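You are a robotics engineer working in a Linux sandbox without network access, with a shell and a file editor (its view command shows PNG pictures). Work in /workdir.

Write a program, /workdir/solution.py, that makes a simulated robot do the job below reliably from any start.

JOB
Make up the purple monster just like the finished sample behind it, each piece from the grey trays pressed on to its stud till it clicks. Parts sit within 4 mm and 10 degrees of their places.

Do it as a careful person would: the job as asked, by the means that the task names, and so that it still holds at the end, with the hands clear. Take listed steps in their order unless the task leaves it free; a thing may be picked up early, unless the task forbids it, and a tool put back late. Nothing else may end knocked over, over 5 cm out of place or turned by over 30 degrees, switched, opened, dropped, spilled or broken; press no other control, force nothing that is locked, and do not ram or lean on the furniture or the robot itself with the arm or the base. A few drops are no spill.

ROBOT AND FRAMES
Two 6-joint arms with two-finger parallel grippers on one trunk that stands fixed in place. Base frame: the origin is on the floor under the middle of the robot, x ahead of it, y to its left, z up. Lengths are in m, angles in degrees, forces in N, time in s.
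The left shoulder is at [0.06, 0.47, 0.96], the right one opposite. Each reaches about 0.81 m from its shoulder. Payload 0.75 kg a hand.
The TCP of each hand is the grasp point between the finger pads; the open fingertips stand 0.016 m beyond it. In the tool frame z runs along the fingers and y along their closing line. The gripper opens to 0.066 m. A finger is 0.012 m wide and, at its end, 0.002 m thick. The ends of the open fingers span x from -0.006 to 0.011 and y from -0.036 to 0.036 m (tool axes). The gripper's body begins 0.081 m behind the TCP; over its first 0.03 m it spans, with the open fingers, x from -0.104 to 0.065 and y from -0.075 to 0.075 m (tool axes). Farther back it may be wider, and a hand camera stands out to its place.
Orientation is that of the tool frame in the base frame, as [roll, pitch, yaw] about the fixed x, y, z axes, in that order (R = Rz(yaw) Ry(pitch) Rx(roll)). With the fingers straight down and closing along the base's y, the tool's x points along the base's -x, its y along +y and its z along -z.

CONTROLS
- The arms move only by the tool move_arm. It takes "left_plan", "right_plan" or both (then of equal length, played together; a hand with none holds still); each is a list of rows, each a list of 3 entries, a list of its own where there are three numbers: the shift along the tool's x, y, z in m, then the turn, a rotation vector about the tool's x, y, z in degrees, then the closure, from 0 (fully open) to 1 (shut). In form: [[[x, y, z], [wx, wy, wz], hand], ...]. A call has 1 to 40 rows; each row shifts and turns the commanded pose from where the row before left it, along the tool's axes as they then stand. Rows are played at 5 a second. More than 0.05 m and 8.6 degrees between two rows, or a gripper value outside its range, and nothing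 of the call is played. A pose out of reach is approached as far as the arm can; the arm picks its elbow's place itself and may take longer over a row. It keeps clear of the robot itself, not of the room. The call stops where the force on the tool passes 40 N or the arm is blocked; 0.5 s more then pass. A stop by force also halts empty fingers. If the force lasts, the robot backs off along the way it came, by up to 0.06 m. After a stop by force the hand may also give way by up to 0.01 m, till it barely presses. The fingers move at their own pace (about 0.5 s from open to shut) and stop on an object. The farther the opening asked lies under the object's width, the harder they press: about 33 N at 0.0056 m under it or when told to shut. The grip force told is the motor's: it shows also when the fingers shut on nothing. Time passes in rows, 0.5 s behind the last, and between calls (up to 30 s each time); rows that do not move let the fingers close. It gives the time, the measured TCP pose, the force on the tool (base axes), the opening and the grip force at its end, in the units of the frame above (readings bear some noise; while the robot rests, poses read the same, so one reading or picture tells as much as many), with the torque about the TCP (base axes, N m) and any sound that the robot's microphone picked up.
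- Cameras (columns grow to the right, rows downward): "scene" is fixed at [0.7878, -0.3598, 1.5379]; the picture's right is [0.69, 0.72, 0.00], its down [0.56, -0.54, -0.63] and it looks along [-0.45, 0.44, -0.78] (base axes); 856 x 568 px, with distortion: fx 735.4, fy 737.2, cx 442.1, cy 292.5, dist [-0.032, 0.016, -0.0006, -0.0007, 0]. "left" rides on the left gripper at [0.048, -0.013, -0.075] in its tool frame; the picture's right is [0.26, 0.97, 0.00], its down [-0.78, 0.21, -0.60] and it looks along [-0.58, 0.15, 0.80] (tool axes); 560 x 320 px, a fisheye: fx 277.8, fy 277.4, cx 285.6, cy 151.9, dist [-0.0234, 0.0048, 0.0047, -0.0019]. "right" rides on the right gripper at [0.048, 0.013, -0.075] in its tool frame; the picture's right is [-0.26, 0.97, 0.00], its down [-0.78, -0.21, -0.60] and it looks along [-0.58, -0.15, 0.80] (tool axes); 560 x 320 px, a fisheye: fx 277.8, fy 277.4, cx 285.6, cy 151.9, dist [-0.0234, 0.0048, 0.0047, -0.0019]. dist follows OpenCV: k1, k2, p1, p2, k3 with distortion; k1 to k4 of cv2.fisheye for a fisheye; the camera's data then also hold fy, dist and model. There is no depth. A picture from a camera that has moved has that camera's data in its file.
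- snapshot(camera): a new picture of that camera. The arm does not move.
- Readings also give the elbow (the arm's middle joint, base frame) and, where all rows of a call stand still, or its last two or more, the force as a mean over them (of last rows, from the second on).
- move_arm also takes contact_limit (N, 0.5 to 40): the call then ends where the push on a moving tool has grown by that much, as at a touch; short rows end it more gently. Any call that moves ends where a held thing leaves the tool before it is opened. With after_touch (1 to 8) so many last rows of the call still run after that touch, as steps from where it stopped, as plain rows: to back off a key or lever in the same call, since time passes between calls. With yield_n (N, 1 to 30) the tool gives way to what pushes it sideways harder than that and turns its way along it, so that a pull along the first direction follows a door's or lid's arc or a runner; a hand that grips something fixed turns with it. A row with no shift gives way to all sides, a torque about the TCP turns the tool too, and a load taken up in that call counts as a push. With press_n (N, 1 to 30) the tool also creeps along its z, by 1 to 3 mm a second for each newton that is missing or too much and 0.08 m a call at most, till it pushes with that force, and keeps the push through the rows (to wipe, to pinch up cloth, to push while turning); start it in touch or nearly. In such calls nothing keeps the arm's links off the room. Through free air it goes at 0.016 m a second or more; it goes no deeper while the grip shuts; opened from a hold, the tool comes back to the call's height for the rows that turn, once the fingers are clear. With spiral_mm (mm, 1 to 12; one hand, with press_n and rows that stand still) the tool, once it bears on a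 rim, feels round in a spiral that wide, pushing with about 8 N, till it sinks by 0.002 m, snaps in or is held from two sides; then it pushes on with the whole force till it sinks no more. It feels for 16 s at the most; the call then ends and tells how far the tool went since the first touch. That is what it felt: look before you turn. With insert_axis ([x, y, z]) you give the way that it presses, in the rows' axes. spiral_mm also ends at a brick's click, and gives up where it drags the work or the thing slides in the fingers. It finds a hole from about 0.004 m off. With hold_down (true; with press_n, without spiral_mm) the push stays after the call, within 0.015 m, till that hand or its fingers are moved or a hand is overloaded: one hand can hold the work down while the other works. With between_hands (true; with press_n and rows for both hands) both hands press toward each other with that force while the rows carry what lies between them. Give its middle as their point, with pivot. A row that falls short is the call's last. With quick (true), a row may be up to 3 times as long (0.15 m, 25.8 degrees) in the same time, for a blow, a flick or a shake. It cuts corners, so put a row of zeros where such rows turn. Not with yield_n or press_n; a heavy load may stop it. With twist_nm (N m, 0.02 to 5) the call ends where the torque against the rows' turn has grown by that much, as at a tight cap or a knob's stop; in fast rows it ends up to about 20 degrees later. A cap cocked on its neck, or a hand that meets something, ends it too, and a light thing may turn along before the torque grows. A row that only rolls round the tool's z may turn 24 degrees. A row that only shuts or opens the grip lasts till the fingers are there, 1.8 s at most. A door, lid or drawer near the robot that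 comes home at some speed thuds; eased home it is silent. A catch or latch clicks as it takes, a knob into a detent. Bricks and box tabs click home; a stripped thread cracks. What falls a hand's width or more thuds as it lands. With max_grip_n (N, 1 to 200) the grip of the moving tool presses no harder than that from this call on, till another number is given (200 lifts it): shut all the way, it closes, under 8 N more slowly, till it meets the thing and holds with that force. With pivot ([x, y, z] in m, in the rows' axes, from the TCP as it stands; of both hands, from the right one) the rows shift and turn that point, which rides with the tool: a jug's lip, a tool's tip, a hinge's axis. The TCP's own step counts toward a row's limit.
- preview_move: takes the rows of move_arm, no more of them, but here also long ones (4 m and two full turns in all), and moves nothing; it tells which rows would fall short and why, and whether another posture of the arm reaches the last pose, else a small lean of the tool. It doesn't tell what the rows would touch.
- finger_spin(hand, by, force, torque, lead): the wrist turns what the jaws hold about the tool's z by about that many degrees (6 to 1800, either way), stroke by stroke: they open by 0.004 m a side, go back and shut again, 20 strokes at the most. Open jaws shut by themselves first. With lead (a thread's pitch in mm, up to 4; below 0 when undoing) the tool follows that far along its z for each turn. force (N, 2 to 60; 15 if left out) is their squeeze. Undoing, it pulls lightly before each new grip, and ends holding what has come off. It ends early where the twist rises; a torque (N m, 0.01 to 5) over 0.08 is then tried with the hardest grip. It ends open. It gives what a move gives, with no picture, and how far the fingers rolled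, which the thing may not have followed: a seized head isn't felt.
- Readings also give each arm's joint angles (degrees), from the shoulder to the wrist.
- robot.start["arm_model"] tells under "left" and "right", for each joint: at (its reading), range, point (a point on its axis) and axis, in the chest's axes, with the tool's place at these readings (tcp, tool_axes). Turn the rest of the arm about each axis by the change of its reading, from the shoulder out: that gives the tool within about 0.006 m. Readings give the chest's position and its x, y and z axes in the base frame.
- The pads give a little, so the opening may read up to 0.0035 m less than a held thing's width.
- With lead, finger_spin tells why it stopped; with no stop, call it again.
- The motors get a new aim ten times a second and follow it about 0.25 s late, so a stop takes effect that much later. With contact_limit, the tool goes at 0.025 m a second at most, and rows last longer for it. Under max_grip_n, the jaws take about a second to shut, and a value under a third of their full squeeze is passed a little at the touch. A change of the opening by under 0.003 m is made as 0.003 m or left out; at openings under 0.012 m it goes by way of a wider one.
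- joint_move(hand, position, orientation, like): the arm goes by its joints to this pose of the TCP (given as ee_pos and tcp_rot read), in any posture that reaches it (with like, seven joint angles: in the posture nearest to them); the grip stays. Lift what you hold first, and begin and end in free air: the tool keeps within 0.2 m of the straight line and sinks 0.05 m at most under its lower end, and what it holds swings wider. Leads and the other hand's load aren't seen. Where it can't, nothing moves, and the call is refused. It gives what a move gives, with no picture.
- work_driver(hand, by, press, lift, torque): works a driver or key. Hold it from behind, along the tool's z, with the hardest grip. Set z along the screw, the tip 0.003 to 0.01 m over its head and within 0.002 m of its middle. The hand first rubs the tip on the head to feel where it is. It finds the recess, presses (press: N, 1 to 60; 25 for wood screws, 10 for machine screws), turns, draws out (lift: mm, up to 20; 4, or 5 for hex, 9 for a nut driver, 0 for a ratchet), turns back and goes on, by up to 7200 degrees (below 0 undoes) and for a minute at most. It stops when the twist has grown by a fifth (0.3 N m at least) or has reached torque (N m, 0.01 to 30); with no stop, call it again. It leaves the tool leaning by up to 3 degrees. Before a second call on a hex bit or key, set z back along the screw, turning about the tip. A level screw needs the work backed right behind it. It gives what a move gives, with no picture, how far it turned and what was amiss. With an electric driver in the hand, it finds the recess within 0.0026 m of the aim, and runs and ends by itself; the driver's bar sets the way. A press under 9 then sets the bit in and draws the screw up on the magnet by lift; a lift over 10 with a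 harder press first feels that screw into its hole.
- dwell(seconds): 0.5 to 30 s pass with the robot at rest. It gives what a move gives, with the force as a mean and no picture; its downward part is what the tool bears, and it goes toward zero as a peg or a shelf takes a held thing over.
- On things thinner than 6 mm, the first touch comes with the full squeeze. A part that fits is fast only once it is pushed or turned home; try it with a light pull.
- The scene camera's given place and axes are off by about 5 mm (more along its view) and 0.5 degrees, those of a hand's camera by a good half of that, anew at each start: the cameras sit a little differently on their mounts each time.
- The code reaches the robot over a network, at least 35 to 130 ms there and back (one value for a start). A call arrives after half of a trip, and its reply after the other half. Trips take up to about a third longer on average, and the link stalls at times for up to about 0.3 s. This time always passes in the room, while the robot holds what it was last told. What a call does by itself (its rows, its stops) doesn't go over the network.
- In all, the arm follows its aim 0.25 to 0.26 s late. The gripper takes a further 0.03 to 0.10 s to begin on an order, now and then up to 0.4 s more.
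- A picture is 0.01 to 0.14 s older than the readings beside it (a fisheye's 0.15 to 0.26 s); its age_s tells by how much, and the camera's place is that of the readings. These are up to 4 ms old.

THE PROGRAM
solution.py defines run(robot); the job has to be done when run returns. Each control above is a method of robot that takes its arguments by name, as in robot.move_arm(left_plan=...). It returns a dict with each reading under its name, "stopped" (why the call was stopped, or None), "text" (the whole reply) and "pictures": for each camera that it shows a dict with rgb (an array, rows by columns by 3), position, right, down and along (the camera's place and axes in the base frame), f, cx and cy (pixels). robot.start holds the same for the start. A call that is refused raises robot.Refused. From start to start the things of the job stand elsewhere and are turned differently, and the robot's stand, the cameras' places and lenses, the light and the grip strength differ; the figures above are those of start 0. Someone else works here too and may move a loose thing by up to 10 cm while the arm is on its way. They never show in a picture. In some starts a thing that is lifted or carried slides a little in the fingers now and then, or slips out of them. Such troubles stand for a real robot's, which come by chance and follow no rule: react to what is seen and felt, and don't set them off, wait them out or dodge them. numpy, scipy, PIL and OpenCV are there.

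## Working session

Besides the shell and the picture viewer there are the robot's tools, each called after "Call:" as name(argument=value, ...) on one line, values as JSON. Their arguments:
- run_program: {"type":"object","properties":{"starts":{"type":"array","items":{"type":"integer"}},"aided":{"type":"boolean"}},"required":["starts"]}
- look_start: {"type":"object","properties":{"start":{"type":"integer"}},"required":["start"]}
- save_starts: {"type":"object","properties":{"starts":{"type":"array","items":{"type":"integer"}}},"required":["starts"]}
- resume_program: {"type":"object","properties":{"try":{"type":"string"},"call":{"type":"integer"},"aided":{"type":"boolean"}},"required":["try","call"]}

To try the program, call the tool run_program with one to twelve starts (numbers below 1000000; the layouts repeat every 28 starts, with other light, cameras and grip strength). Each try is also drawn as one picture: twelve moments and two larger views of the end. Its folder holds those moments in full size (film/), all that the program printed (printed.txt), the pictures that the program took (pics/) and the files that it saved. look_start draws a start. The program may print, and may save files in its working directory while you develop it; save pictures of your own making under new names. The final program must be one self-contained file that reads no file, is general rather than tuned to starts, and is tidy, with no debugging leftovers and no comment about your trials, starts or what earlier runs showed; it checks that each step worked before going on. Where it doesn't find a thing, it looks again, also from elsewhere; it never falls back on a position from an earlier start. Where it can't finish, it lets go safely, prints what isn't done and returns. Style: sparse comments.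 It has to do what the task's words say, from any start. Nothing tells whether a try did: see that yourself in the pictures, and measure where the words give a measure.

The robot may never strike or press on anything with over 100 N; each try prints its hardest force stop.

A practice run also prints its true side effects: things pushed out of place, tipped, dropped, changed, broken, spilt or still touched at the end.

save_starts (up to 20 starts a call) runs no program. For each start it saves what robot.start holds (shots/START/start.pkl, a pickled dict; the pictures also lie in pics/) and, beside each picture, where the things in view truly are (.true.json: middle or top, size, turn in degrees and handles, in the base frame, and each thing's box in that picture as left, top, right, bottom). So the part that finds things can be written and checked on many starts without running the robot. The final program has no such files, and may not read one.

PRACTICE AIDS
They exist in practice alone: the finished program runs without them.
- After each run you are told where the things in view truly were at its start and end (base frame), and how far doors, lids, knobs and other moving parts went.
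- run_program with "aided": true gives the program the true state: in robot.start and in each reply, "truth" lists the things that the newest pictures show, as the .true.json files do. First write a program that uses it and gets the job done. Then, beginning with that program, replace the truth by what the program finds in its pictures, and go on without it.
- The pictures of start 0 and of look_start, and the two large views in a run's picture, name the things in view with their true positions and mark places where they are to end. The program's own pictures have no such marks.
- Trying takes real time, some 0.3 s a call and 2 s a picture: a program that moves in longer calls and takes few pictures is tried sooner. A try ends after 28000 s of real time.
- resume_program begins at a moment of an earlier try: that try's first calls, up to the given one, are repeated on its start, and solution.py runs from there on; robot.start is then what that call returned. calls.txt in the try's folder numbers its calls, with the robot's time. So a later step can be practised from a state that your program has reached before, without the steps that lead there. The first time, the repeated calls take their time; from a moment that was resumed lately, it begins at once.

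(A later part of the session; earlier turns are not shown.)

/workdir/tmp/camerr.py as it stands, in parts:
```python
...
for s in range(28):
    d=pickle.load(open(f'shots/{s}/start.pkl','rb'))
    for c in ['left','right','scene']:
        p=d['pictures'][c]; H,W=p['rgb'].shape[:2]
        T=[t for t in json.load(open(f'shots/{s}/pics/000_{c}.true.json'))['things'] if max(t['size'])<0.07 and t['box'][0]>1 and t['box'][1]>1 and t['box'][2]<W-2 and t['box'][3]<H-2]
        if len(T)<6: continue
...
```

View /workdir/runs/004_start0/pics/007_left.png

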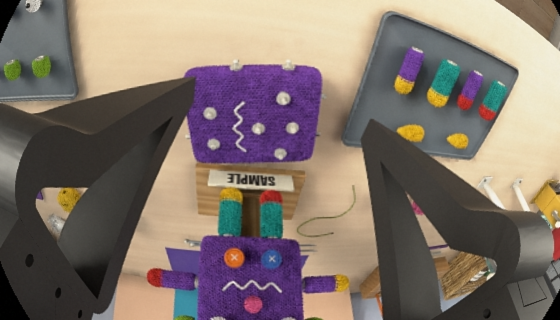

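```bash
cd /workdir; sed -i "s/if max(t\['size'\])<0.07 and/if 'box' in t and max(t['size'])<0.07 and/" tmp/camerr.py; python3 tmp/camerr.py
```

```text
0 left 12 raw [16.7  5.9] rot [ 4.9 -2.5 -3.4] t [ 4.4  5.7 -4.6] res 0.3 277.8 285.6 151.9
0 right 9 raw [14.6  4.5] rot [ 1.5 -2.6  0.5] t [-7.9  9.4 -1.9] res 0.2 277.8 285.6 151.9
0 scene 14 raw [-4.8  2.5] rot [-0.6  1.1 -0.1] t [15.2 -2.2  4.1] res 0.4 735.4 442.1 292.5
1 left 14 raw [10.2 -7.2] rot [ 1.7  3.  -0.9] t [6.8 4.5 1.5] res 0.3 277.8 285.6 151.9
1 right 6 raw [-3.5  2.5] rot [-1.  -0.1 -1.6] t [ 4.5  4.5 -3.7] res 0.4 277.8 285.6 151.9
1 scene 14 raw [-6.9 -3.1] rot [-0.4  0.5  0.1] t [ 2.7 -1.3 -0.5] res 0.3 726.7 442.1 292.5
2 left 6 raw [  0.8 -11.4] rot [-0.8  1.5  2.3] t [ 7.5 -1.3 -1.9] res 0.3 277.8 285.6 151.9
2 right 6 raw [-1.7  9.5] rot [-1.4 -1.6  1.7] t [ 0.6  0.5 -2.3] res 0.2 277.8 285.6 151.9
2 scene 14 raw [8.5 7.5] rot [ 0.5 -0.6 -0.5] t [ 3.8 -1.   3.8] res 0.3 754.2 442.1 292.5
3 left 8 raw [ -4.  -10.6] rot [-1.9  1.8  1.9] t [ 9.9 -1.8  4.9] res 0.4 277.8 285.6 151.9
3 scene 14 raw [1.6 5. ] rot [0.  0.2 0.2] t [ 9.1  0.4 -4.7] res 0.5 754.2 442.1 292.5
4 left 6 raw [ 4.2 -6.4] rot [0.8 0.9 2. ] t [ 3.4 -1.2 -5.1] res 0.2 277.8 285.6 151.9
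4 right 7 raw [-10.5  -7.5] rot [-2.8  1.6  4.5] t [-1.8 -4.2  4.3] res 0.4 277.8 285.6 151.9
4 scene 14 raw [-0.4 -1.1] rot [-0.   0.3  0.1] t [4.1 0.8 4.2] res 0.4 690.0 442.1 292.5
5 left 8 raw [-7.9 11.8] rot [ 0.2 -3.4 -0.5] t [ -2.9 -11.    1.6] res 0.5 277.8 285.6 151.9
5 right 8 raw [-5.1 -5.9] rot [-0.4  1.8 -0.2] t [ 3.7 -3.4  0.2] res 0.4 277.8 285.6 151.9
5 scene 14 raw [ 2.8 -2.7] rot [-0.6  0.3 -0.3] t [0.3 4.  4. ] res 0.4 716.5 442.1 292.5
6 left 9 raw [-9.2  5.8] rot [-0.9 -1.4 -1.3] t [ 2.7 -2.2 -0.6] res 0.2 277.8 285.6 151.9
6 right 11 raw [ 19.2 -14.4] rot [ 5.3  1.6 -2.5] t [-7.1  5.2 10.6] res 0.4 277.8 285.6 151.9
6 scene 14 raw [3.2 5.1] rot [-0.  -0.4 -0.6] t [2.  1.5 2. ] res 0.2 754.2 442.1 292.5
7 left 7 raw [-10.    0.3] rot [-1.7  0.4 -0.5] t [10.4 -2.5 -2.3] res 0.7 277.8 285.6 151.9
7 right 7 raw [2.4 5.9] rot [-1.3 -1.4  3.4] t [ 2.4 -5.7 -3.1] res 0.3 277.8 285.6 151.9
7 scene 14 raw [-5.8 -2.1] rot [-0.5  0.   0.1] t [ 2.2 -1.  -1.1] res 0.3 644.4 442.1 292.5
8 left 10 raw [ 3.3 -4.9] rot [-0.2  3.3  0.8] t [11.5  0.5  6.9] res 0.2 277.8 285.6 151.9
8 right 8 raw [-11.3  11.4] rot [-2.6 -2.4 -1.2] t [-1.   0.3 -7.4] res 0.3 277.8 285.6 151.9
8 scene 14 raw [ 2.  -6.7] rot [0.  0.8 0.4] t [2.7 1.6 2. ] res 0.2 698.1 442.1 292.5
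9 left 12 raw [-2.1 13.3] rot [-3.1  0.1  5.4] t [ 7.4 -0.3 -0.8] res 0.5 277.8 285.6 151.9
9 right 7 raw [-6.1  6.3] rot [-1.5 -1.4 -0.4] t [-1.4 -0.1 -1.5] res 0.2 277.8 285.6 151.9
9 scene 14 raw [-3.4 -3.7] rot [0.1 0.3 0.3] t [ 0.2 -4.7 -1.7] res 0.2 754.2 442.1 292.5
10 left 11 raw [9.5 5.3] rot [1.7 0.6 0.2] t [6.2 5.1 2.5] res 0.3 277.8 285.6 151.9
10 right 7 raw [ 5.4 -9.7] rot [0.7 1.4 1. ] t [-4.6  2.6  7.8] res 0.3 277.8 285.6 151.9
10 scene 14 raw [-1.8 -2.7] rot [0.3 0.9 0.8] t [12.4  1.6 -4.9] res 0.4 754.2 442.1 292.5
11 right 7 raw [-3.  11.9] rot [-1.8 -2.3  1. ] t [-3.  -1.6  3.1] res 0.3 277.8 285.6 151.9
11 scene 14 raw [-3.2  2. ] rot [-0.3  0.4 -0.3] t [4.6 1.1 1.2] res 0.4 667.9 442.1 292.5
12 left 9 raw [-3.5  1.7] rot [-0.  -1.4 -1. ] t [-2.4 -1.  -1.1] res 0.7 277.8 285.6 151.9
12 right 8 raw [  2.6 -13.8] rot [1.5 3.5 1.6] t [ 2.6 -6.7  4.8] res 0.3 277.8 285.6 151.9
12 scene 14 raw [-0.5  1.4] rot [ 0.1 -0.5 -0.4] t [ 7.  -2.  -9.3] res 0.4 754.2 442.1 292.5
13 left 11 raw [-8.3 -6.4] rot [-2.1  3.5 -4.2] t [ 8.8  8.9 -3. ] res 0.3 277.8 285.6 151.9
13 right 7 raw [-12.    1.9] rot [-2.8  0.1  1.1] t [-0.7 -1.2 -3.1] res 0.2 277.8 285.6 151.9
13 scene 14 raw [10.7 -2.9] rot [ 0.7  0.3 -0.5] t [ 0.8 -1.4  3. ] res 0.2 754.2 442.1 292.5
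14 left 11 raw [14.5  2.8] rot [ 4.1 -1.9 -1.9] t [ 0.8  6.8 -0.3] res 0.7 277.8 285.6 151.9
14 right 8 raw [ -0.  -22.3] rot [ 2.   4.1 -1.1] t [-3.7 -1.9  2.5] res 0.3 277.8 285.6 151.9
14 scene 14 raw [-3.  -7.1] rot [-0.1  0.6 -0. ] t [ 1.  -3.1  6.3] res 0.3 655.8 442.1 292.5
15 left 6 raw [  2.9 -18.3] rot [-0.2  4.8  1.7] t [ 9.1 -3.7 -4.9] res 0.3 277.8 285.6 151.9
15 right 7 raw [ 4.1 -7.4] rot [ 3.   0.7 -3.2] t [-3.4 -4.3 -0.9] res 0.3 277.8 285.6 151.9
15 scene 14 raw [2.6 5.1] rot [-0.3  0.4 -0.2] t [11.7 -5.  -0.7] res 0.5 734.5 442.1 292.5
16 scene 14 raw [-0.2 -4. ] rot [0.2 0.7 0.2] t [ 4.3  5.8 -5.7] res 0.5 689.7 442.1 292.5
17 left 9 raw [-15.8 -13.4] rot [-4.1  1.7 -1.2] t [-6.5  5.2  2. ] res 0.4 277.8 285.6 151.9
17 right 7 raw [  2.2 -12.2] rot [ 2.5  2.7 -0.3] t [-0.  -7.9  5.6] res 0.3 277.8 285.6 151.9
17 scene 14 raw [-4.3 -2.9] rot [-0.2  1.   0.1] t [ 8.2  2.7 -7.9] res 0.5 749.6 442.1 292.5
18 left 6 raw [ 1.6 21.4] rot [ 2.6 -2.4 -2.8] t [ 0.5 -5.5  1.1] res 0.2 277.8 285.6 151.9
18 scene 14 raw [-3.4  2.8] rot [-0.1  0.3  0.1] t [ 6.6 -2.4 -3.2] res 0.4 731.3 442.1 292.5
19 left 9 raw [-4.9 24. ] rot [ 2.9 -0.4 -5.4] t [ 9.6  2.9 -5.4] res 0.3 277.8 285.6 151.9
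19 right 7 raw [-9.9  8.7] rot [-2.1 -2.   0.1] t [ 0.6 -2.8 -7.1] res 0.4 277.8 285.6 151.9
19 scene 14 raw [-5.2 -1.6] rot [-0.2  0.3  0.6] t [  0.5  -3.6 -12.9] res 0.3 724.7 442.1 292.5
20 left 11 raw [-8.4 -6.1] rot [-2.1  1.2  0.1] t [7.2 0.3 0. ] res 0.2 277.8 285.6 151.9
20 right 8 raw [ 1.4 -9.8] rot [ 1.5  1.5 -3. ] t [-4.5  0.5  8. ] res 0.4 277.8 285.6 151.9
20 scene 14 raw [-3.3  3.8] rot [-0.   0.3  0.2] t [ 0.4 -2.7 -2.5] res 0.3 754.2 442.1 292.5
21 scene 14 raw [-0.2  0.8] rot [0.1 0.4 0.5] t [ 9.6  1.  -3.5] res 0.5 669.7 442.1 292.5
22 left 11 raw [-0.7 -8.4] rot [-1.8  5.1 -2.8] t [ 3.3 16.   9.6] res 0.4 277.8 285.6 151.9
22 right 8 raw [  6.5 -14.5] rot [ 2.6  2.7 -0.4] t [ 0.4 -1.4  7. ] res 0.2 277.8 285.6 151.9
22 scene 14 raw [ 4.2 -4.6] rot [-0.  -0.2 -0.3] t [ 0.4  6.5 12.2] res 0.4 708.5 442.1 292.5
23 left 10 raw [1.5 0.5] rot [-0.2  1.2 -1. ] t [5.  5.5 3.9] res 0.3 277.8 285.6 151.9
23 scene 14 raw [-0.8 -0.5] rot [-0.2  0.1  0.2] t [2.3 0.8 4. ] res 0.3 754.2 442.1 292.5
24 right 6 raw [-0.1  8.1] rot [-0.9 -2.  -1.1] t [-0.8  4.2 -1.7] res 0.2 277.8 285.6 151.9
24 scene 14 raw [-6.  -4.4] rot [-0.2  1.1  0.4] t [ 7.7  4.  -2.4] res 0.4 754.2 442.1 292.5
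25 left 12 raw [2.7 3.8] rot [0.2 0.3 1.3] t [-0.6  3.1  6.3] res 0.5 277.8 285.6 151.9
25 right 7 raw [  1.6 -12.8] rot [ 2.1  2.3 -1.6] t [-3.9 -0.3  4.1] res 0.2 277.8 285.6 151.9
25 scene 14 raw [ 3.4 -8.8] rot [ 0.3  0.8 -0.1] t [ 2.4 -2.3 -0.4] res 0.2 754.2 442.1 292.5
26 left 12 raw [-17.1  -3.1] rot [-4.3  1.5  0.7] t [0.9 4.3 8.5] res 0.3 277.8 285.6 151.9
26 right 7 raw [  0.6 -17.3] rot [ 2.1  3.1 -0.8] t [-2.5 -4.   0.2] res 0.3 277.8 285.6 151.9
26 scene 14 raw [-1.3 -1.3] rot [-0.1  0.5 -0. ] t [7.1 1.3 0.5] res 0.5 736.8 442.1 292.5
27 left 10 raw [-4.3  4.5] rot [-0.6 -1.3 -0.9] t [ 0.2  3.4 -3.9] res 0.2 277.8 285.6 151.9
27 right 7 raw [-5.6  7.4] rot [-2.  -2.4  2.9] t [-4.6 -4.  -5. ] res 0.2 277.8 285.6 151.9
27 scene 14 raw [2.1 3.8] rot [ 0.1 -0.1  0.2] t [3.3 0.6 5.1] res 0.2 751.3 442.1 292.5
```

```bash
mkdir -p /workdir/dev; cd /workdir; cat > dev/base.py <<'E'
import numpy as np, cv2, pickle, time
from scipy.spatial.transform import Rotation as Ro
np.set_printoptions(precision=4,suppress=True,linewidth=200)
def rv(v): return cv2.Rodrigues(np.asarray(v,float))[0]
def logm(R): return Ro.from_matrix(R).as_rotvec()
def rpy(a): return Ro.from_euler('xyz',a,degrees=True).as_matrix()
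def T_of(R,p):
    T=np.eye(4); T[:3,:3]=R; T[:3,3]=p; return T
DOWN=np.diag([-1.,1,-1])
def Rz(d): return rv([0,0,np.radians(d)])
def Ry(d): return rv([0,np.radians(d),0])
def Rx(d): return rv([np.radians(d),0,0])
J6=[0,1,3,4,5,6]
class Kin:
    def __init__(s,start,side):
        m=start['arm_model'][side]
        c=np.array([0,0,0.96])
        s.q0=np.radians(m['at'])[J6]; s.pt=np.array(m['point'])[J6]+c; s.ax=np.array(m['axis'])[J6]
        s.ax/=np.linalg.norm(s.ax,axis=1)[:,None]
        s.lim=np.radians(m['range'])[J6]
        s.T0=T_of(Ro.from_matrix(np.array(m['tool_axes']).T).as_matrix(),np.array(m['tcp'])+c)
    def fk(s,q,jac=False):
        T=np.eye(4); A=[];P=[]
        for j in range(6):
            A.append(T[:3,:3]@s.ax[j]); P.append(T[:3,:3]@s.pt[j]+T[:3,3])
            R=rv(s.ax[j]*(q[j]-s.q0[j])); T=T@T_of(R,s.pt[j]-R@s.pt[j])
        T=T@s.T0
        if not jac: return T
        A=np.array(A);P=np.array(P)
        return T,np.vstack([np.cross(A,T[:3,3]-P).T,A.T]),A,P
    def ik(s,T,q):
        q=np.array(q,float)
        for i in range(60):
            F,J,_,_=s.fk(q,True)
            e=np.r_[T[:3,3]-F[:3,3],0.2*logm(T[:3,:3]@F[:3,:3].T)]
            if np.linalg.norm(e)<1e-6: break
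            J[3:]*=0.2
            d=np.linalg.solve(J.T@J+1e-6*np.eye(6),J.T@e)
            q+=d*min(1,0.3/np.abs(d).max())
        return q,np.linalg.norm(e)
class Arm:
    def __init__(s,robot,side,log):
        s.robot=robot; s.side=side; s.kin=Kin(robot.start,side); s.log=log; s.grip=0
        s.take(robot.start); s.cmd=s.T.copy()
    def take(s,r):
        s.r=r; s.T=T_of(rpy(r[s.side+'_tcp_rot']),r[s.side+'_ee_pos']); s.q=np.radians(r[s.side+'_joint angles'])[J6]
        s.F=np.array(r[s.side+'_contact_force']); s.w=r[s.side+'_grip_width']
    def rows(s,poses,grip=None):
        out=[]; C=s.cmd
        for T in poses:
            D=np.linalg.inv(C)@T
            out.append([D[:3,3].tolist(),np.degrees(logm(D[:3,:3])).tolist(),float(s.grip if grip is None else grip)]); C=T
        return out
    def line(s,T,step=0.03,turn=7,A=None):
        A=s.cmd if A is None else A
        w=logm(T[:3,:3]@A[:3,:3].T); d=T[:3,3]-A[:3,3]
        n=int(max(1,np.ceil(np.linalg.norm(d)/step),np.ceil(np.degrees(np.linalg.norm(w))/turn)))
        return [T_of(rv(w*k/n)@A[:3,:3],A[:3,3]+d*k/n) for k in range(1,n+1)]
    def play(s,poses,grip=None,**kw):
        if grip is not None: s.grip=grip
        for k in range(0,len(poses),40):
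            P=poses[k:k+40]
            r=s.robot.move_arm(**{s.side+'_plan':s.rows(P)},**kw); s.take(r); s.cmd=P[-1].copy()
            s.log.append(dict(kind='move',side=s.side,cmd=s.cmd.copy(),r={k:v for k,v in r.items() if k!='pictures'}))
            if r['stopped']: print('STOPPED',r['stopped']); s.cmd=s.T.copy(); break
        return r
    def go(s,T,settle=1,step=0.03,**kw): return s.play(s.line(T,step)+[T]*settle,**kw)
    def snap(s,cam=None,tag=''):
        cam=cam or s.side
        r=s.robot.snapshot(camera=cam)
        s.log.append(dict(kind='snap',side=s.side,cam=cam,tag=tag,cmd=s.cmd.copy(),r={k:v for k,v in s.r.items() if k!='pictures'},pic=r['pictures'][cam],truth=r.get('truth')))
        return r['pictures'][cam]
def proj(p,Tc,X):
    Y=(np.atleast_2d(X)-Tc[:3,3])@Tc[:3,:3]; k=p['dist']
    if p['model']=='fisheye':
        r=np.hypot(Y[:,0],Y[:,1])+1e-12; th=np.arctan2(r,Y[:,2])
        d=th*(1+k[0]*th**2+k[1]*th**4+k[2]*th**6+k[3]*th**8)/r
        return np.c_[p['cx']+p['f']*Y[:,0]*d,p['cy']+p['fy']*Y[:,1]*d]
    x=Y[:,0]/Y[:,2];y=Y[:,1]/Y[:,2];r2=x*x+y*y;d=1+k[0]*r2+k[1]*r2*r2
    xd=x*d+2*k[2]*x*y+k[3]*(r2+2*x*x); yd=y*d+k[2]*(r2+2*y*y)+2*k[3]*x*y
    return np.c_[p['cx']+p['f']*xd,p['cy']+p['fy']*yd]
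def camT(p): return T_of(Ro.from_matrix(np.c_[p['right'],p['down'],p['along']]).as_matrix(),p['position'])
E
cat > solution.py <<'E'
import sys; sys.path.insert(0,'/workdir/dev')
from base import *
def run(robot):
    log=[]; L=Arm(robot,'left',log); Rr=Arm(robot,'right',log)
    Rr.go(T_of(DOWN,[0.25,-0.35,1.05]))
    rng=np.random.default_rng(1)
    try:
      for i in range(44):
        tgt=np.array([0.47,0.50,0.76]) if i<28 else np.array([0.45,-0.08,0.76])
        for k in range(1000):
            R=Rz(rng.uniform(-100,100) if i<28 else rng.uniform(-110,20))@Ry(rng.uniform(-25,25))@Rx(rng.uniform(-20,20))@DOWN
            dirn=R@np.array([-0.36,0.1,0.93])
            p=tgt-dirn*rng.uniform(0.17,0.26)-R@np.array([0.048,-0.013,-0.075])
            T=T_of(R,p); q,e=L.kin.ik(T,L.q)
            if e<1e-4 and p[2]>0.84 and p[0]<0.48 and p[0]>0.3 and q[2]>np.radians(15) and abs(q[3])<1.2 and q[4]>0.4 and q[4]<2.0 and abs(q[5])<2.8: break
        if i==28: L.go(T_of(DOWN,[0.33,0.2,0.98]))
        L.go(T,settle=2)
        L.snap()
    finally:
      pickle.dump(dict(start=robot.start,log=log),open('log.pkl','wb'))
E
```

```text
(no output)
```

Call:
run_program(starts=[0], aided=true)

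```text
start 0: the program ran to its end; ended at 137 s after 90 calls; force stops 0; side effects: none; picture: runs/005_start0/film.png
truly, at the start (base frame, m): monster body middle [0.533, 0.247, 0.771], turned 7.0 degrees; monster big eye middle [0.491, -0.193, 0.766], turned -88.0 degrees; monster nose middle [0.489, -0.138, 0.762], turned -88.0 degrees; monster small eye middle [0.405, -0.026, 0.765], turned -88.0 degrees; monster belly button middle [0.407, -0.081, 0.76], turned -88.0 degrees; monster horn middle [0.533, 0.548, 0.765], turned 86.0 degrees; monster ear middle [0.485, -0.023, 0.766], turned -88.0 degrees; monster yellow-handed arm middle [0.451, 0.414, 0.764], turned -90.0 degrees; monster red-footed leg middle [0.454, 0.579, 0.767], turned -90.0 degrees; monster small eye middle [0.409, -0.136, 0.765], turned -88.0 degrees; monster belly button middle [0.411, -0.191, 0.76], turned -88.0 degrees; monster horn middle [0.533, 0.453, 0.765], turned 86.0 degrees; monster ear middle [0.487, -0.083, 0.766], turned -88.0 degrees; monster red-handed arm middle [0.452, 0.524, 0.764], turned -90.0 degrees; monster yellow-footed leg middle [0.453, 0.469, 0.767], turned -90.0 degrees; face tray middle [0.448, -0.11, 0.755], turned -88.0 degrees
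truly, at the end (base frame, m): monster body middle [0.533, 0.247, 0.771], turned 7.0 degrees; monster big eye middle [0.491, -0.193, 0.766], turned -88.0 degrees; monster nose middle [0.489, -0.138, 0.762], turned -88.0 degrees; monster small eye middle [0.405, -0.026, 0.765], turned -88.0 degrees; monster belly button middle [0.407, -0.081, 0.76], turned -88.0 degrees; monster horn middle [0.533, 0.548, 0.765], turned 86.0 degrees; monster ear middle [0.485, -0.023, 0.766], turned -88.0 degrees; monster yellow-handed arm middle [0.451, 0.414, 0.764], turned -90.0 degrees; monster red-footed leg middle [0.454, 0.579, 0.767], turned -90.0 degrees; monster small eye middle [0.409, -0.136, 0.765], turned -88.0 degrees; monster belly button middle [0.411, -0.191, 0.76], turned -88.0 degrees; monster horn middle [0.533, 0.453, 0.765], turned 86.0 degrees; monster ear middle [0.487, -0.083, 0.766], turned -88.0 degrees; monster red-handed arm middle [0.452, 0.524, 0.764], turned -90.0 degrees; monster yellow-footed leg middle [0.453, 0.469, 0.767], turned -90.0 degrees; face tray middle [0.448, -0.11, 0.755], turned -88.0 degrees
```

```bash
cd /workdir; cat > tmp/a1.py <<'E'
import sys; sys.path.insert(0,'/workdir/dev')
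from base import *
np.set_printoptions(precision=2)
D=pickle.load(open('runs/005_start0/log.pkl','rb')); K=Kin(D['start'],'left')
print(K.pt,K.ax)
ims=[]
qp=None
for e in D['log']:
    if e['kind']!='snap': continue
    r=e['r']; q=np.radians(r['left_joint angles'])[J6]; T=T_of(rpy(r['left_tcp_rot']),r['left_ee_pos'])
    F=K.fk(q); c,_=K.ik(e['cmd'],q)
    nb=sum('box' in t for t in e['truth'])
    print(np.degrees(q).round(0),'fkerr',(F[:3,3]-T[:3,3])*1e3,'q-c',np.degrees(q-c),'dir',np.sign(c-qp).astype(int) if qp is not None else '',nb)
    qp=c
    ims.append(e['pic']['rgb'][:,:,::-1])
cv2.imwrite('tmp/z.png',np.vstack([np.hstack(ims[k:k+3]) for k in (0,3,30)]))
E
python3 tmp/a1.py
```

```text
[[0.06 0.47 0.91]
 [0.06 0.47 0.96]
 [0.14 0.37 1.24]
 [0.26 0.21 1.24]
 [0.33 0.14 1.24]
 [0.33 0.14 1.13]] [[ 0.    0.   -1.  ]
 [ 0.78  0.62  0.  ]
 [ 0.78  0.62  0.  ]
 [-0.62  0.78  0.01]
 [ 0.78  0.62 -0.  ]
 [ 0.01 -0.01  1.  ]]
[  1.   6. 123. -11.  41. -28.] fkerr [0.12 0.13 0.14] q-c [ 0.15 -0.35 -0.25  1.15  0.15 -0.06] dir  0
[ 13.   2. 134. -36.  31.  55.] fkerr [ 0.14  0.01 -0.18] q-c [-0.04  0.65 -0.34  1.24 -0.34 -0.58] dir [ 1 -1  1 -1 -1  1] 0
[ -4.  29.  84.  -1.  84. -36.] fkerr [-0.1  -0.28  0.03] q-c [ 0.07 -0.11  0.34  1.09  0.21 -0.07] dir [-1  1 -1  1  1 -1] 0
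[-11.  29.  90.   7.  74. -87.] fkerr [ 0.58 -0.03  0.45] q-c [ 0.14  1.03 -0.08  0.88 -0.15  0.05] dir [-1 -1  1  1 -1 -1] 0
[ 10.   6. 114. -10.  55.  66.] fkerr [-0.14  0.49  0.05] q-c [-0.36  0.63  0.17  0.93 -0.53 -0.63] dir [ 1 -1  1 -1 -1  1] 0
[-9. 22. 99. 13. 63. 76.] fkerr [0.42 0.13 0.39] q-c [ 0.19 -0.36  0.98  0.79 -0.38 -0.58] dir [-1  1 -1  1  1  1] 0
[  8.  29.  94. -21.  71. -50.] fkerr [-0.25 -0.11 -0.18] q-c [-0.12  1.38 -0.52  1.11  0.3   0.02] dir [ 1  1 -1 -1  1 -1] 0
[-2. 26. 83.  2. 87. 22.] fkerr [0.26 0.35 0.21] q-c [-0.09  1.33  0.33  0.83  0.02 -0.57] dir [-1 -1 -1  1  1  1] 0
[ -5.  23. 102.  -1.  57. -97.] fkerr [ 0.45 -0.17  0.37] q-c [ 0.12  1.23 -0.16  1.08 -0.01 -0.36] dir [-1 -1  1 -1 -1 -1] 0
[  0.  17. 100.   2.  66.  68.] fkerr [0.06 0.17 0.22] q-c [-0.5   1.27  0.48  1.14 -0.04 -0.57] dir [ 1 -1 -1  1  1  1] 0
[  6.  12. 107. -18.  64. -56.] fkerr [ 0.33 -0.15 -0.09] q-c [-0.4   1.23 -0.7   1.31  0.42 -0.42] dir [ 1 -1  1 -1 -1 -1] 0
[-25.   2. 132.  37.  38. -97.] fkerr [0.17 0.08 0.18] q-c [ 0.25  1.05 -0.1   1.38  0.38 -0.62] dir [-1 -1  1  1 -1 -1] 0
[  6.   4. 123. -10.  40.  79.] fkerr [-0.36 -0.18 -0.05] q-c [-0.16 -0.23  0.48  1.27 -0.06 -0.91] dir [ 1  1 -1 -1  1  1] 0
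[-21.  22. 100.  29.  70.  31.] fkerr [-0.17 -0.27 -0.15] q-c [-0.13 -0.08  1.07  1.21 -0.12 -0.47] dir [-1  1 -1  1  1 -1] 0
[  1.  24. 101.  -4.  59.  82.] fkerr [ 0.56 -0.42  0.49] q-c [-0.09 -0.29  0.57  1.32 -0.33 -0.56] dir [ 1  1  1 -1 -1  1] 0
[ 10.  18. 111. -20.  51.  56.] fkerr [0.43 0.29 0.23] q-c [-0.24  1.08 -0.59  1.38  0.06 -0.67] dir [ 1 -1  1 -1 -1 -1] 0
[ -3.  10. 122.  -3.  37. -25.] fkerr [ 0.07 -0.21 -0.04] q-c [ 0.08  1.1  -0.31  1.33 -0.05 -0.74] dir [-1 -1  1  1 -1 -1] 0
[-24.   8. 128.  40.  40. -77.] fkerr [-0.04  0.09  0.25] q-c [ 0.22  0.83 -0.15  0.98  0.19 -0.33] dir [-1 -1  1  1  1 -1] 0
[ -4.  19.  95.  -5.  72. -81.] fkerr [-0.28 -0.    0.14] q-c [-0.37  0.06  0.47  1.03 -0.04 -0.31] dir [ 1  1 -1 -1  1 -1] 0
[ 11.  20.  99. -13.  69.  47.] fkerr [ 0.03 -0.05 -0.38] q-c [-0.13 -0.07  0.29  1.08 -0.09 -0.58] dir [ 1  1  1 -1 -1  1] 0
[  4.  20. 106.  -9.  54.  72.] fkerr [-0.29  0.23 -0.53] q-c [ 0.11  1.31 -0.36  0.83  0.1  -0.37] dir [-1 -1  1  1 -1  1] 0
[  8.  19. 111. -19.  46. 119.] fkerr [ 0.02  0.26 -0.08] q-c [-0.3   0.57 -0.16  1.42 -0.25 -0.83] dir [ 1  1  1 -1 -1  1] 0
[  5.  21. 104. -16.  60. -36.] fkerr [ 0.19 -0.33 -0.16] q-c [-0.27 -0.14  0.44  1.48 -0.29 -0.45] dir [-1  1 -1  1  1 -1] 0
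[ -2.   9. 117.  -4.  48. -23.] fkerr [-0.26 -0.47  0.01] q-c [ 0.06  1.09 -0.18  1.09 -0.1  -0.55] dir [-1 -1  1  1 -1  1] 0
[-17.  18. 110.  22.  56. -40.] fkerr [ 0.29 -0.08 -0.08] q-c [ 0.18  0.08  0.61  1.09 -0.05 -0.31] dir [-1  1 -1  1  1 -1] 0
[-17.  16. 108.  15.  62. -68.] fkerr [0.19 0.26 0.28] q-c [-0.03  1.45  0.54  1.22  0.18 -0.02] dir [ 1 -1 -1 -1  1 -1] 0
[-9. 25. 85.  7. 85. -8.] fkerr [-0.11  0.23 -0.14] q-c [-0.33  0.2   0.36  0.98 -0.   -0.65] dir [ 1  1 -1 -1  1  1] 0
[ 16.  10. 125. -35.  42.  50.] fkerr [ 0.12 -0.12  0.16] q-c [-0.25  0.83 -0.54  1.5   0.07 -0.85] dir [ 1 -1  1 -1 -1  1] 0
[55. 52. 36.  2. 82. 13.] fkerr [-0.46 -0.01  0.1 ] q-c [-0.23  0.59 -1.51 -0.01  1.22  0.1 ] dir [ 1  1 -1  1  1 -1] 0
[ 59.  57.  40. -13.  70. -46.] fkerr [0.55 0.07 0.42] q-c [-0.23  2.51 -2.46  0.17  1.44 -0.09] dir [ 1  1  1 -1 -1 -1] 0
[ 56.  48.  60.  -6.  52. -47.] fkerr [ 0.16  0.58 -0.42] q-c [-0.22  2.   -1.41 -0.15  0.98  0.27] dir [-1 -1  1  1 -1 -1] 0
[57. 40. 64.  3. 57. 46.] fkerr [-0.33  0.21 -0.23] q-c [-0.38  1.62 -0.82  0.06  0.49 -0.17] dir [ 1 -1  1  1  1  1] 0
[ 48.  50.  48.  10.  68. -58.] fkerr [-0.41 -0.18  0.03] q-c [-0.05 -0.06 -0.28  0.14  0.44  0.63] dir [-1  1 -1  1  1 -1] 0
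[ 64.  37.  74. -14.  47.  65.] fkerr [-0.34 -0.11 -0.19] q-c [-0.31  1.57 -0.58  0.46  0.61 -0.64] dir [ 1 -1  1 -1 -1  1] 0
[54. 54. 41.  6. 70. 40.] fkerr [ 0.31  0.42 -0.43] q-c [-0.45  0.49 -1.39  0.01  1.18  0.29] dir [-1  1 -1  1  1 -1] 0
[ 60.  44.  62. -10.  56.  16.] fkerr [-0.12 -0.06  0.23] q-c [-0.3   1.71 -1.19  0.41  0.95 -0.28] dir [ 1 -1  1 -1 -1 -1] 0
[ 66.  56.  38. -19.  73.  68.] fkerr [ 0.05 -0.16 -0.26] q-c [-0.3   0.26 -1.03  0.1   0.95 -0.18] dir [ 1  1 -1 -1  1  1] 0
[59. 49. 45. -3. 75. 30.] fkerr [ 0.01  0.42 -0.19] q-c [-0.16  1.72 -0.85 -0.06  0.35  0.46] dir [-1 -1  1  1  1 -1] 0
[60. 53. 36. -4. 77. 54.] fkerr [0.33 0.44 0.13] q-c [-0.45  0.51 -1.52  0.4   1.25 -0.59] dir [ 1  1 -1 -1  1  1] 0
[50. 56. 35. 12. 78.  5.] fkerr [-0.24 -0.5  -0.11] q-c [-0.15  0.25 -1.01 -0.05  0.77  0.81] dir [-1  1 -1  1  1 -1] 0
[ 49.  45.  60.  12.  60. -33.] fkerr [ 0.11  0.09 -0.18] q-c [-0.13  1.94 -1.32  0.03  1.09  0.25] dir [-1 -1  1 -1 -1 -1] 0
[58. 51. 44. -4. 70. 41.] fkerr [0.41 0.41 0.32] q-c [-0.27  0.1  -0.86  0.29  1.04 -0.21] dir [ 1  1 -1 -1  1  1] 0
[53. 44. 70. 10. 40. 13.] fkerr [ 0.24  0.21 -0.08] q-c [-0.18  1.47 -0.57 -0.09  0.46  0.36] dir [-1 -1  1  1 -1 -1] 0
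[53. 46. 58.  6. 58.  9.] fkerr [ 0.22 -0.29  0.84] q-c [-0.31 -0.48  0.13  0.25  0.17  0.4 ] dir [ 1  1 -1 -1  1 -1] 0
```

View /workdir/tmp/z.png

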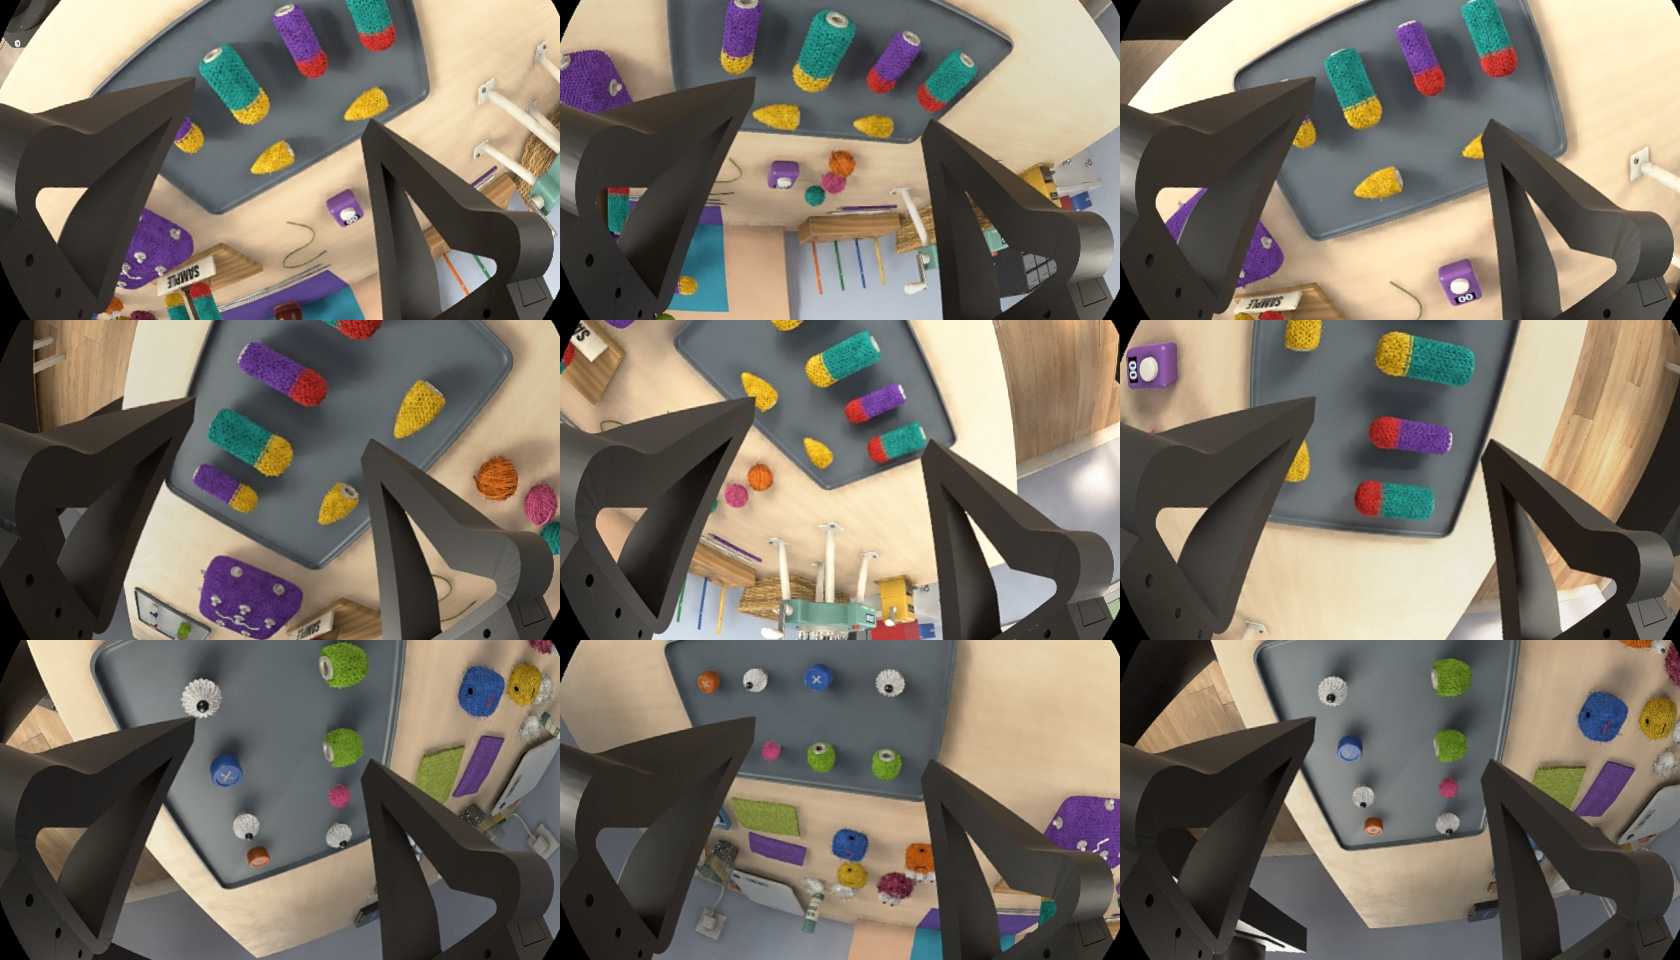

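```bash
cd /workdir; cat > tmp/z.py <<'E'
import sys; sys.path.insert(0,'/workdir/dev')
from base import *
D=pickle.load(open('runs/005_start0/log.pkl','rb'))
S=[e for e in D['log'] if e['kind']=='snap']
def crop(i,b,k):
    return cv2.resize(S[i]['pic']['rgb'][b[1]:b[3],b[0]:b[2],::-1],None,fx=k,fy=k,interpolation=cv2.INTER_CUBIC)
a=crop(3,(90,0,350,200),3); b=crop(30,(150,0,410,200),3); c=crop(5,(180,0,440,200),3); d=crop(31,(110,0,370,200),3)
cv2.imwrite('tmp/z.png',np.vstack([np.hstack([a,b]),np.hstack([c,d])]))
E
python3 tmp/z.py
```

```text
(no output)
```

View /workdir/tmp/z.png

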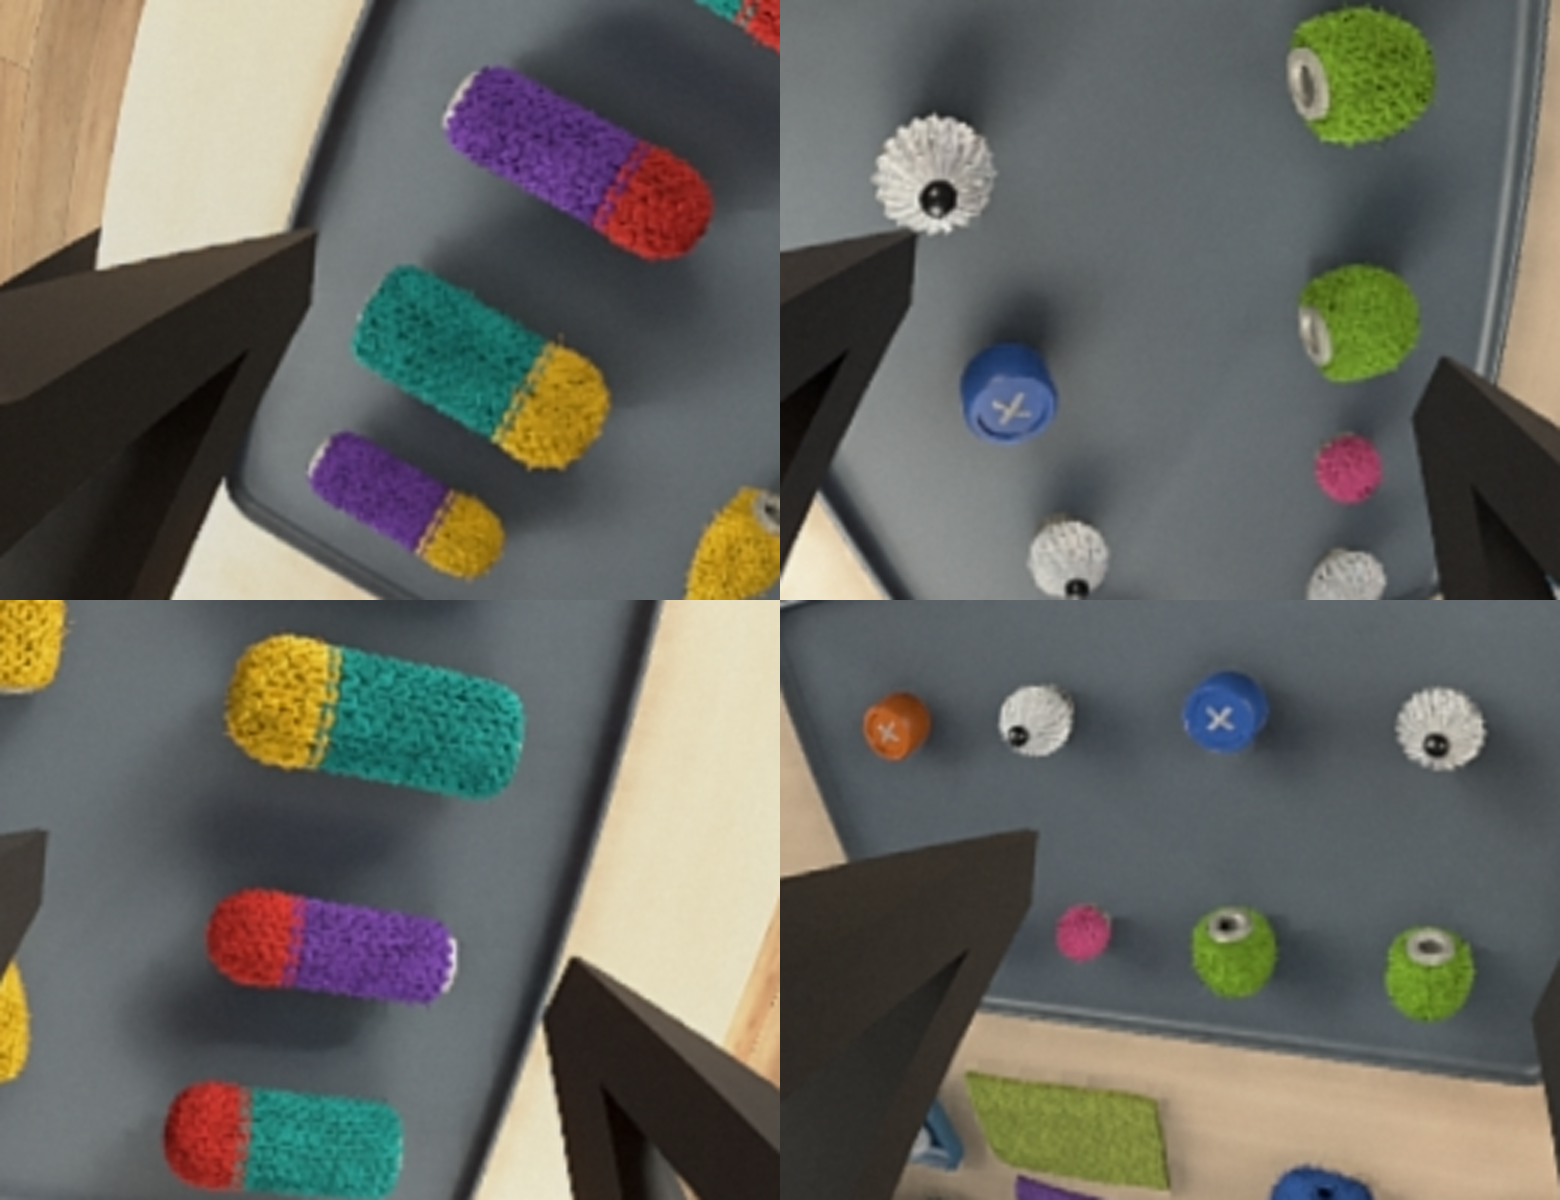

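```bash
cd /workdir; cat > tmp/col.py <<'E'
import sys; sys.path.insert(0,'/workdir/dev')
from base import *
import json, collections
np.set_printoptions(precision=2)
st=collections.defaultdict(list)
for s in range(28):
    d=pickle.load(open(f'shots/{s}/start.pkl','rb'))
    for c in ['left','right','scene']:
        im=d['pictures'][c]['rgb']; hsv=cv2.cvtColor(cv2.GaussianBlur(im,(0,0),0.7).astype(np.float32)/255,cv2.COLOR_RGB2HSV)
        for t in json.load(open(f'shots/{s}/pics/000_{c}.true.json'))['things']:
            if 'box' not in t: continue
            l,tp,r,b=t['box']; 
            if min(r-l,b-tp)<10: continue
            n=t['name'].replace('monster ','')
            w,h=r-l,b-tp
            if 'arm' in n or 'leg' in n:
                P=hsv[tp:b,l:r].reshape(-1,3); P=P[P[:,1]>0.45]
                for nm,(a,bb) in dict(red=(340,375),yellow=(33,65),teal=(150,200),purple=(245,300)).items():
                    H=(P[:,0]-a)%360; Q=P[H<bb-a].copy(); Q[:,0]=(Q[:,0]-a)%360+a
                    if len(Q)>25 and (nm in n or (nm=='teal' and 'leg' in n) or (nm=='purple' and 'arm' in n)): st[(c=='scene',nm)].append(np.median(Q,0))
                continue
            P=hsv[tp+h//3:b-h//3,l+w//3:r-w//3].reshape(-1,3).copy()
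            if n=='belly button': n+='b' if np.median(P[:,0])>100 else 'o'
            st[(c=='scene',n)].append(np.median(P,0))
for k in sorted(st):
    A=np.array(st[k]); print(k,len(A),'H',np.percentile(A[:,0],[0,5,50,95,100]).round(),'S',np.percentile(A[:,1],[0,5,50,95,100]),'V',np.percentile(A[:,2],[0,5,50,95,100]))
ims=[cv2.imread(f'shots/{s}/pics/000_left.png') for s in range(28)]
ims=[cv2.resize(i,None,fx=.75,fy=.75,interpolation=cv2.INTER_AREA) for i in ims]
cv2.imwrite('tmp/z.png',np.vstack([np.hstack(ims[k:k+4]) for k in range(0,28,4)]))
E
python3 tmp/col.py
```

```text
(False, 'belly buttonb') 48 H [201. 216. 222. 279. 320.] S [0.03 0.05 0.49 0.62 0.64] V [0.12 0.15 0.7  0.88 1.  ]
(False, 'belly buttono') 58 H [nan nan nan nan nan] S [nan nan nan nan nan] V [nan nan nan nan nan]
(False, 'big eye') 51 H [nan nan nan nan nan] S [nan nan nan nan nan] V [nan nan nan nan nan]
(False, 'body') 53 H [nan nan nan nan nan] S [nan nan nan nan nan] V [nan nan nan nan nan]
(False, 'ear') 89 H [nan nan nan nan nan] S [nan nan nan nan nan] V [nan nan nan nan nan]
(False, 'face tray') 52 H [nan nan nan nan nan] S [nan nan nan nan nan] V [nan nan nan nan nan]
(False, 'finished sample') 4 H [204. 214. 270. 274. 274.] S [0.08 0.15 0.57 0.59 0.59] V [0.2  0.24 0.45 0.47 0.48]
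(False, 'horn') 45 H [nan nan nan nan nan] S [nan nan nan nan nan] V [nan nan nan nan nan]
(False, 'nose') 49 H [nan nan nan nan nan] S [nan nan nan nan nan] V [nan nan nan nan nan]
(False, 'purple') 55 H [261. 261. 268. 276. 281.] S [0.52 0.53 0.57 0.6  0.61] V [0.44 0.48 0.58 0.7  0.74]
(False, 'red') 51 H [357. 357. 361. 363. 363.] S [0.64 0.64 0.67 0.72 0.73] V [0.49 0.5  0.64 0.74 0.89]
(False, 'small eye') 104 H [nan nan nan nan nan] S [nan nan nan nan nan] V [nan nan nan nan nan]
(False, 'teal') 53 H [171. 172. 177. 183. 183.] S [0.64 0.66 0.71 0.76 0.78] V [0.37 0.41 0.52 0.62 0.73]
(False, 'yellow') 44 H [41. 42. 45. 47. 48.] S [0.59 0.62 0.7  0.75 0.78] V [0.62 0.66 0.78 0.88 0.95]
(True, 'belly buttonb') 28 H [218. 219. 221. 224. 225.] S [0.26 0.38 0.47 0.64 0.66] V [0.37 0.52 0.65 0.82 0.87]
(True, 'belly buttono') 28 H [11. 17. 21. 23. 26.] S [0.28 0.47 0.56 0.74 0.75] V [0.43 0.48 0.76 0.89 0.94]
(True, 'big eye') 28 H [ 14.  16. 127. 290. 338.] S [0.01 0.02 0.05 0.14 0.15] V [0.43 0.46 0.58 0.71 0.84]
(True, 'body') 28 H [261. 261. 269. 276. 278.] S [0.54 0.55 0.59 0.61 0.62] V [0.38 0.39 0.45 0.53 0.54]
(True, 'ear') 56 H [75. 78. 82. 87. 91.] S [0.62 0.65 0.72 0.74 0.76] V [0.37 0.39 0.5  0.6  0.62]
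(True, 'face tray') 26 H [163. 188. 210. 218. 270.] S [0.03 0.06 0.13 0.24 0.26] V [0.4  0.4  0.46 0.58 1.  ]
(True, 'finished sample') 2 H [ 79.  89. 174. 259. 268.] S [0.57 0.57 0.57 0.57 0.57] V [0.46 0.46 0.47 0.47 0.47]
(True, 'horn') 55 H [39. 41. 44. 47. 48.] S [0.42 0.81 0.84 0.88 0.89] V [0.49 0.56 0.71 0.83 0.86]
(True, 'nose') 28 H [327. 329. 336. 341. 342.] S [0.56 0.58 0.6  0.63 0.66] V [0.42 0.46 0.63 0.72 0.75]
(True, 'purple') 55 H [258. 262. 269. 276. 279.] S [0.5  0.55 0.58 0.61 0.62] V [0.38 0.4  0.52 0.64 0.65]
(True, 'red') 56 H [358. 359. 361. 363. 364.] S [0.69 0.71 0.74 0.78 0.79] V [0.42 0.44 0.55 0.65 0.71]
(True, 'small eye') 56 H [  7.  19. 203. 300. 320.] S [0.01 0.02 0.05 0.12 0.16] V [0.42 0.5  0.64 0.75 0.91]
(True, 'teal') 56 H [171. 172. 177. 182. 185.] S [0.66 0.69 0.75 0.79 0.8 ] V [0.33 0.35 0.46 0.57 0.63]
(True, 'yellow') 56 H [40. 42. 45. 47. 48.] S [0.67 0.73 0.79 0.82 0.83] V [0.49 0.54 0.63 0.77 0.78]
numpy/_core/fromnumeric.py:3860: RuntimeWarning: Mean of empty slice.
  return _methods._mean(a, axis=axis, dtype=dtype,
numpy/_core/_methods.py:136: RuntimeWarning: invalid value encountered in divide
  ret = um.true_divide(
numpy/_core/_methods.py:144: RuntimeWarning: invalid value encountered in divide
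  ret = ret.dtype.type(ret / rcount)
```

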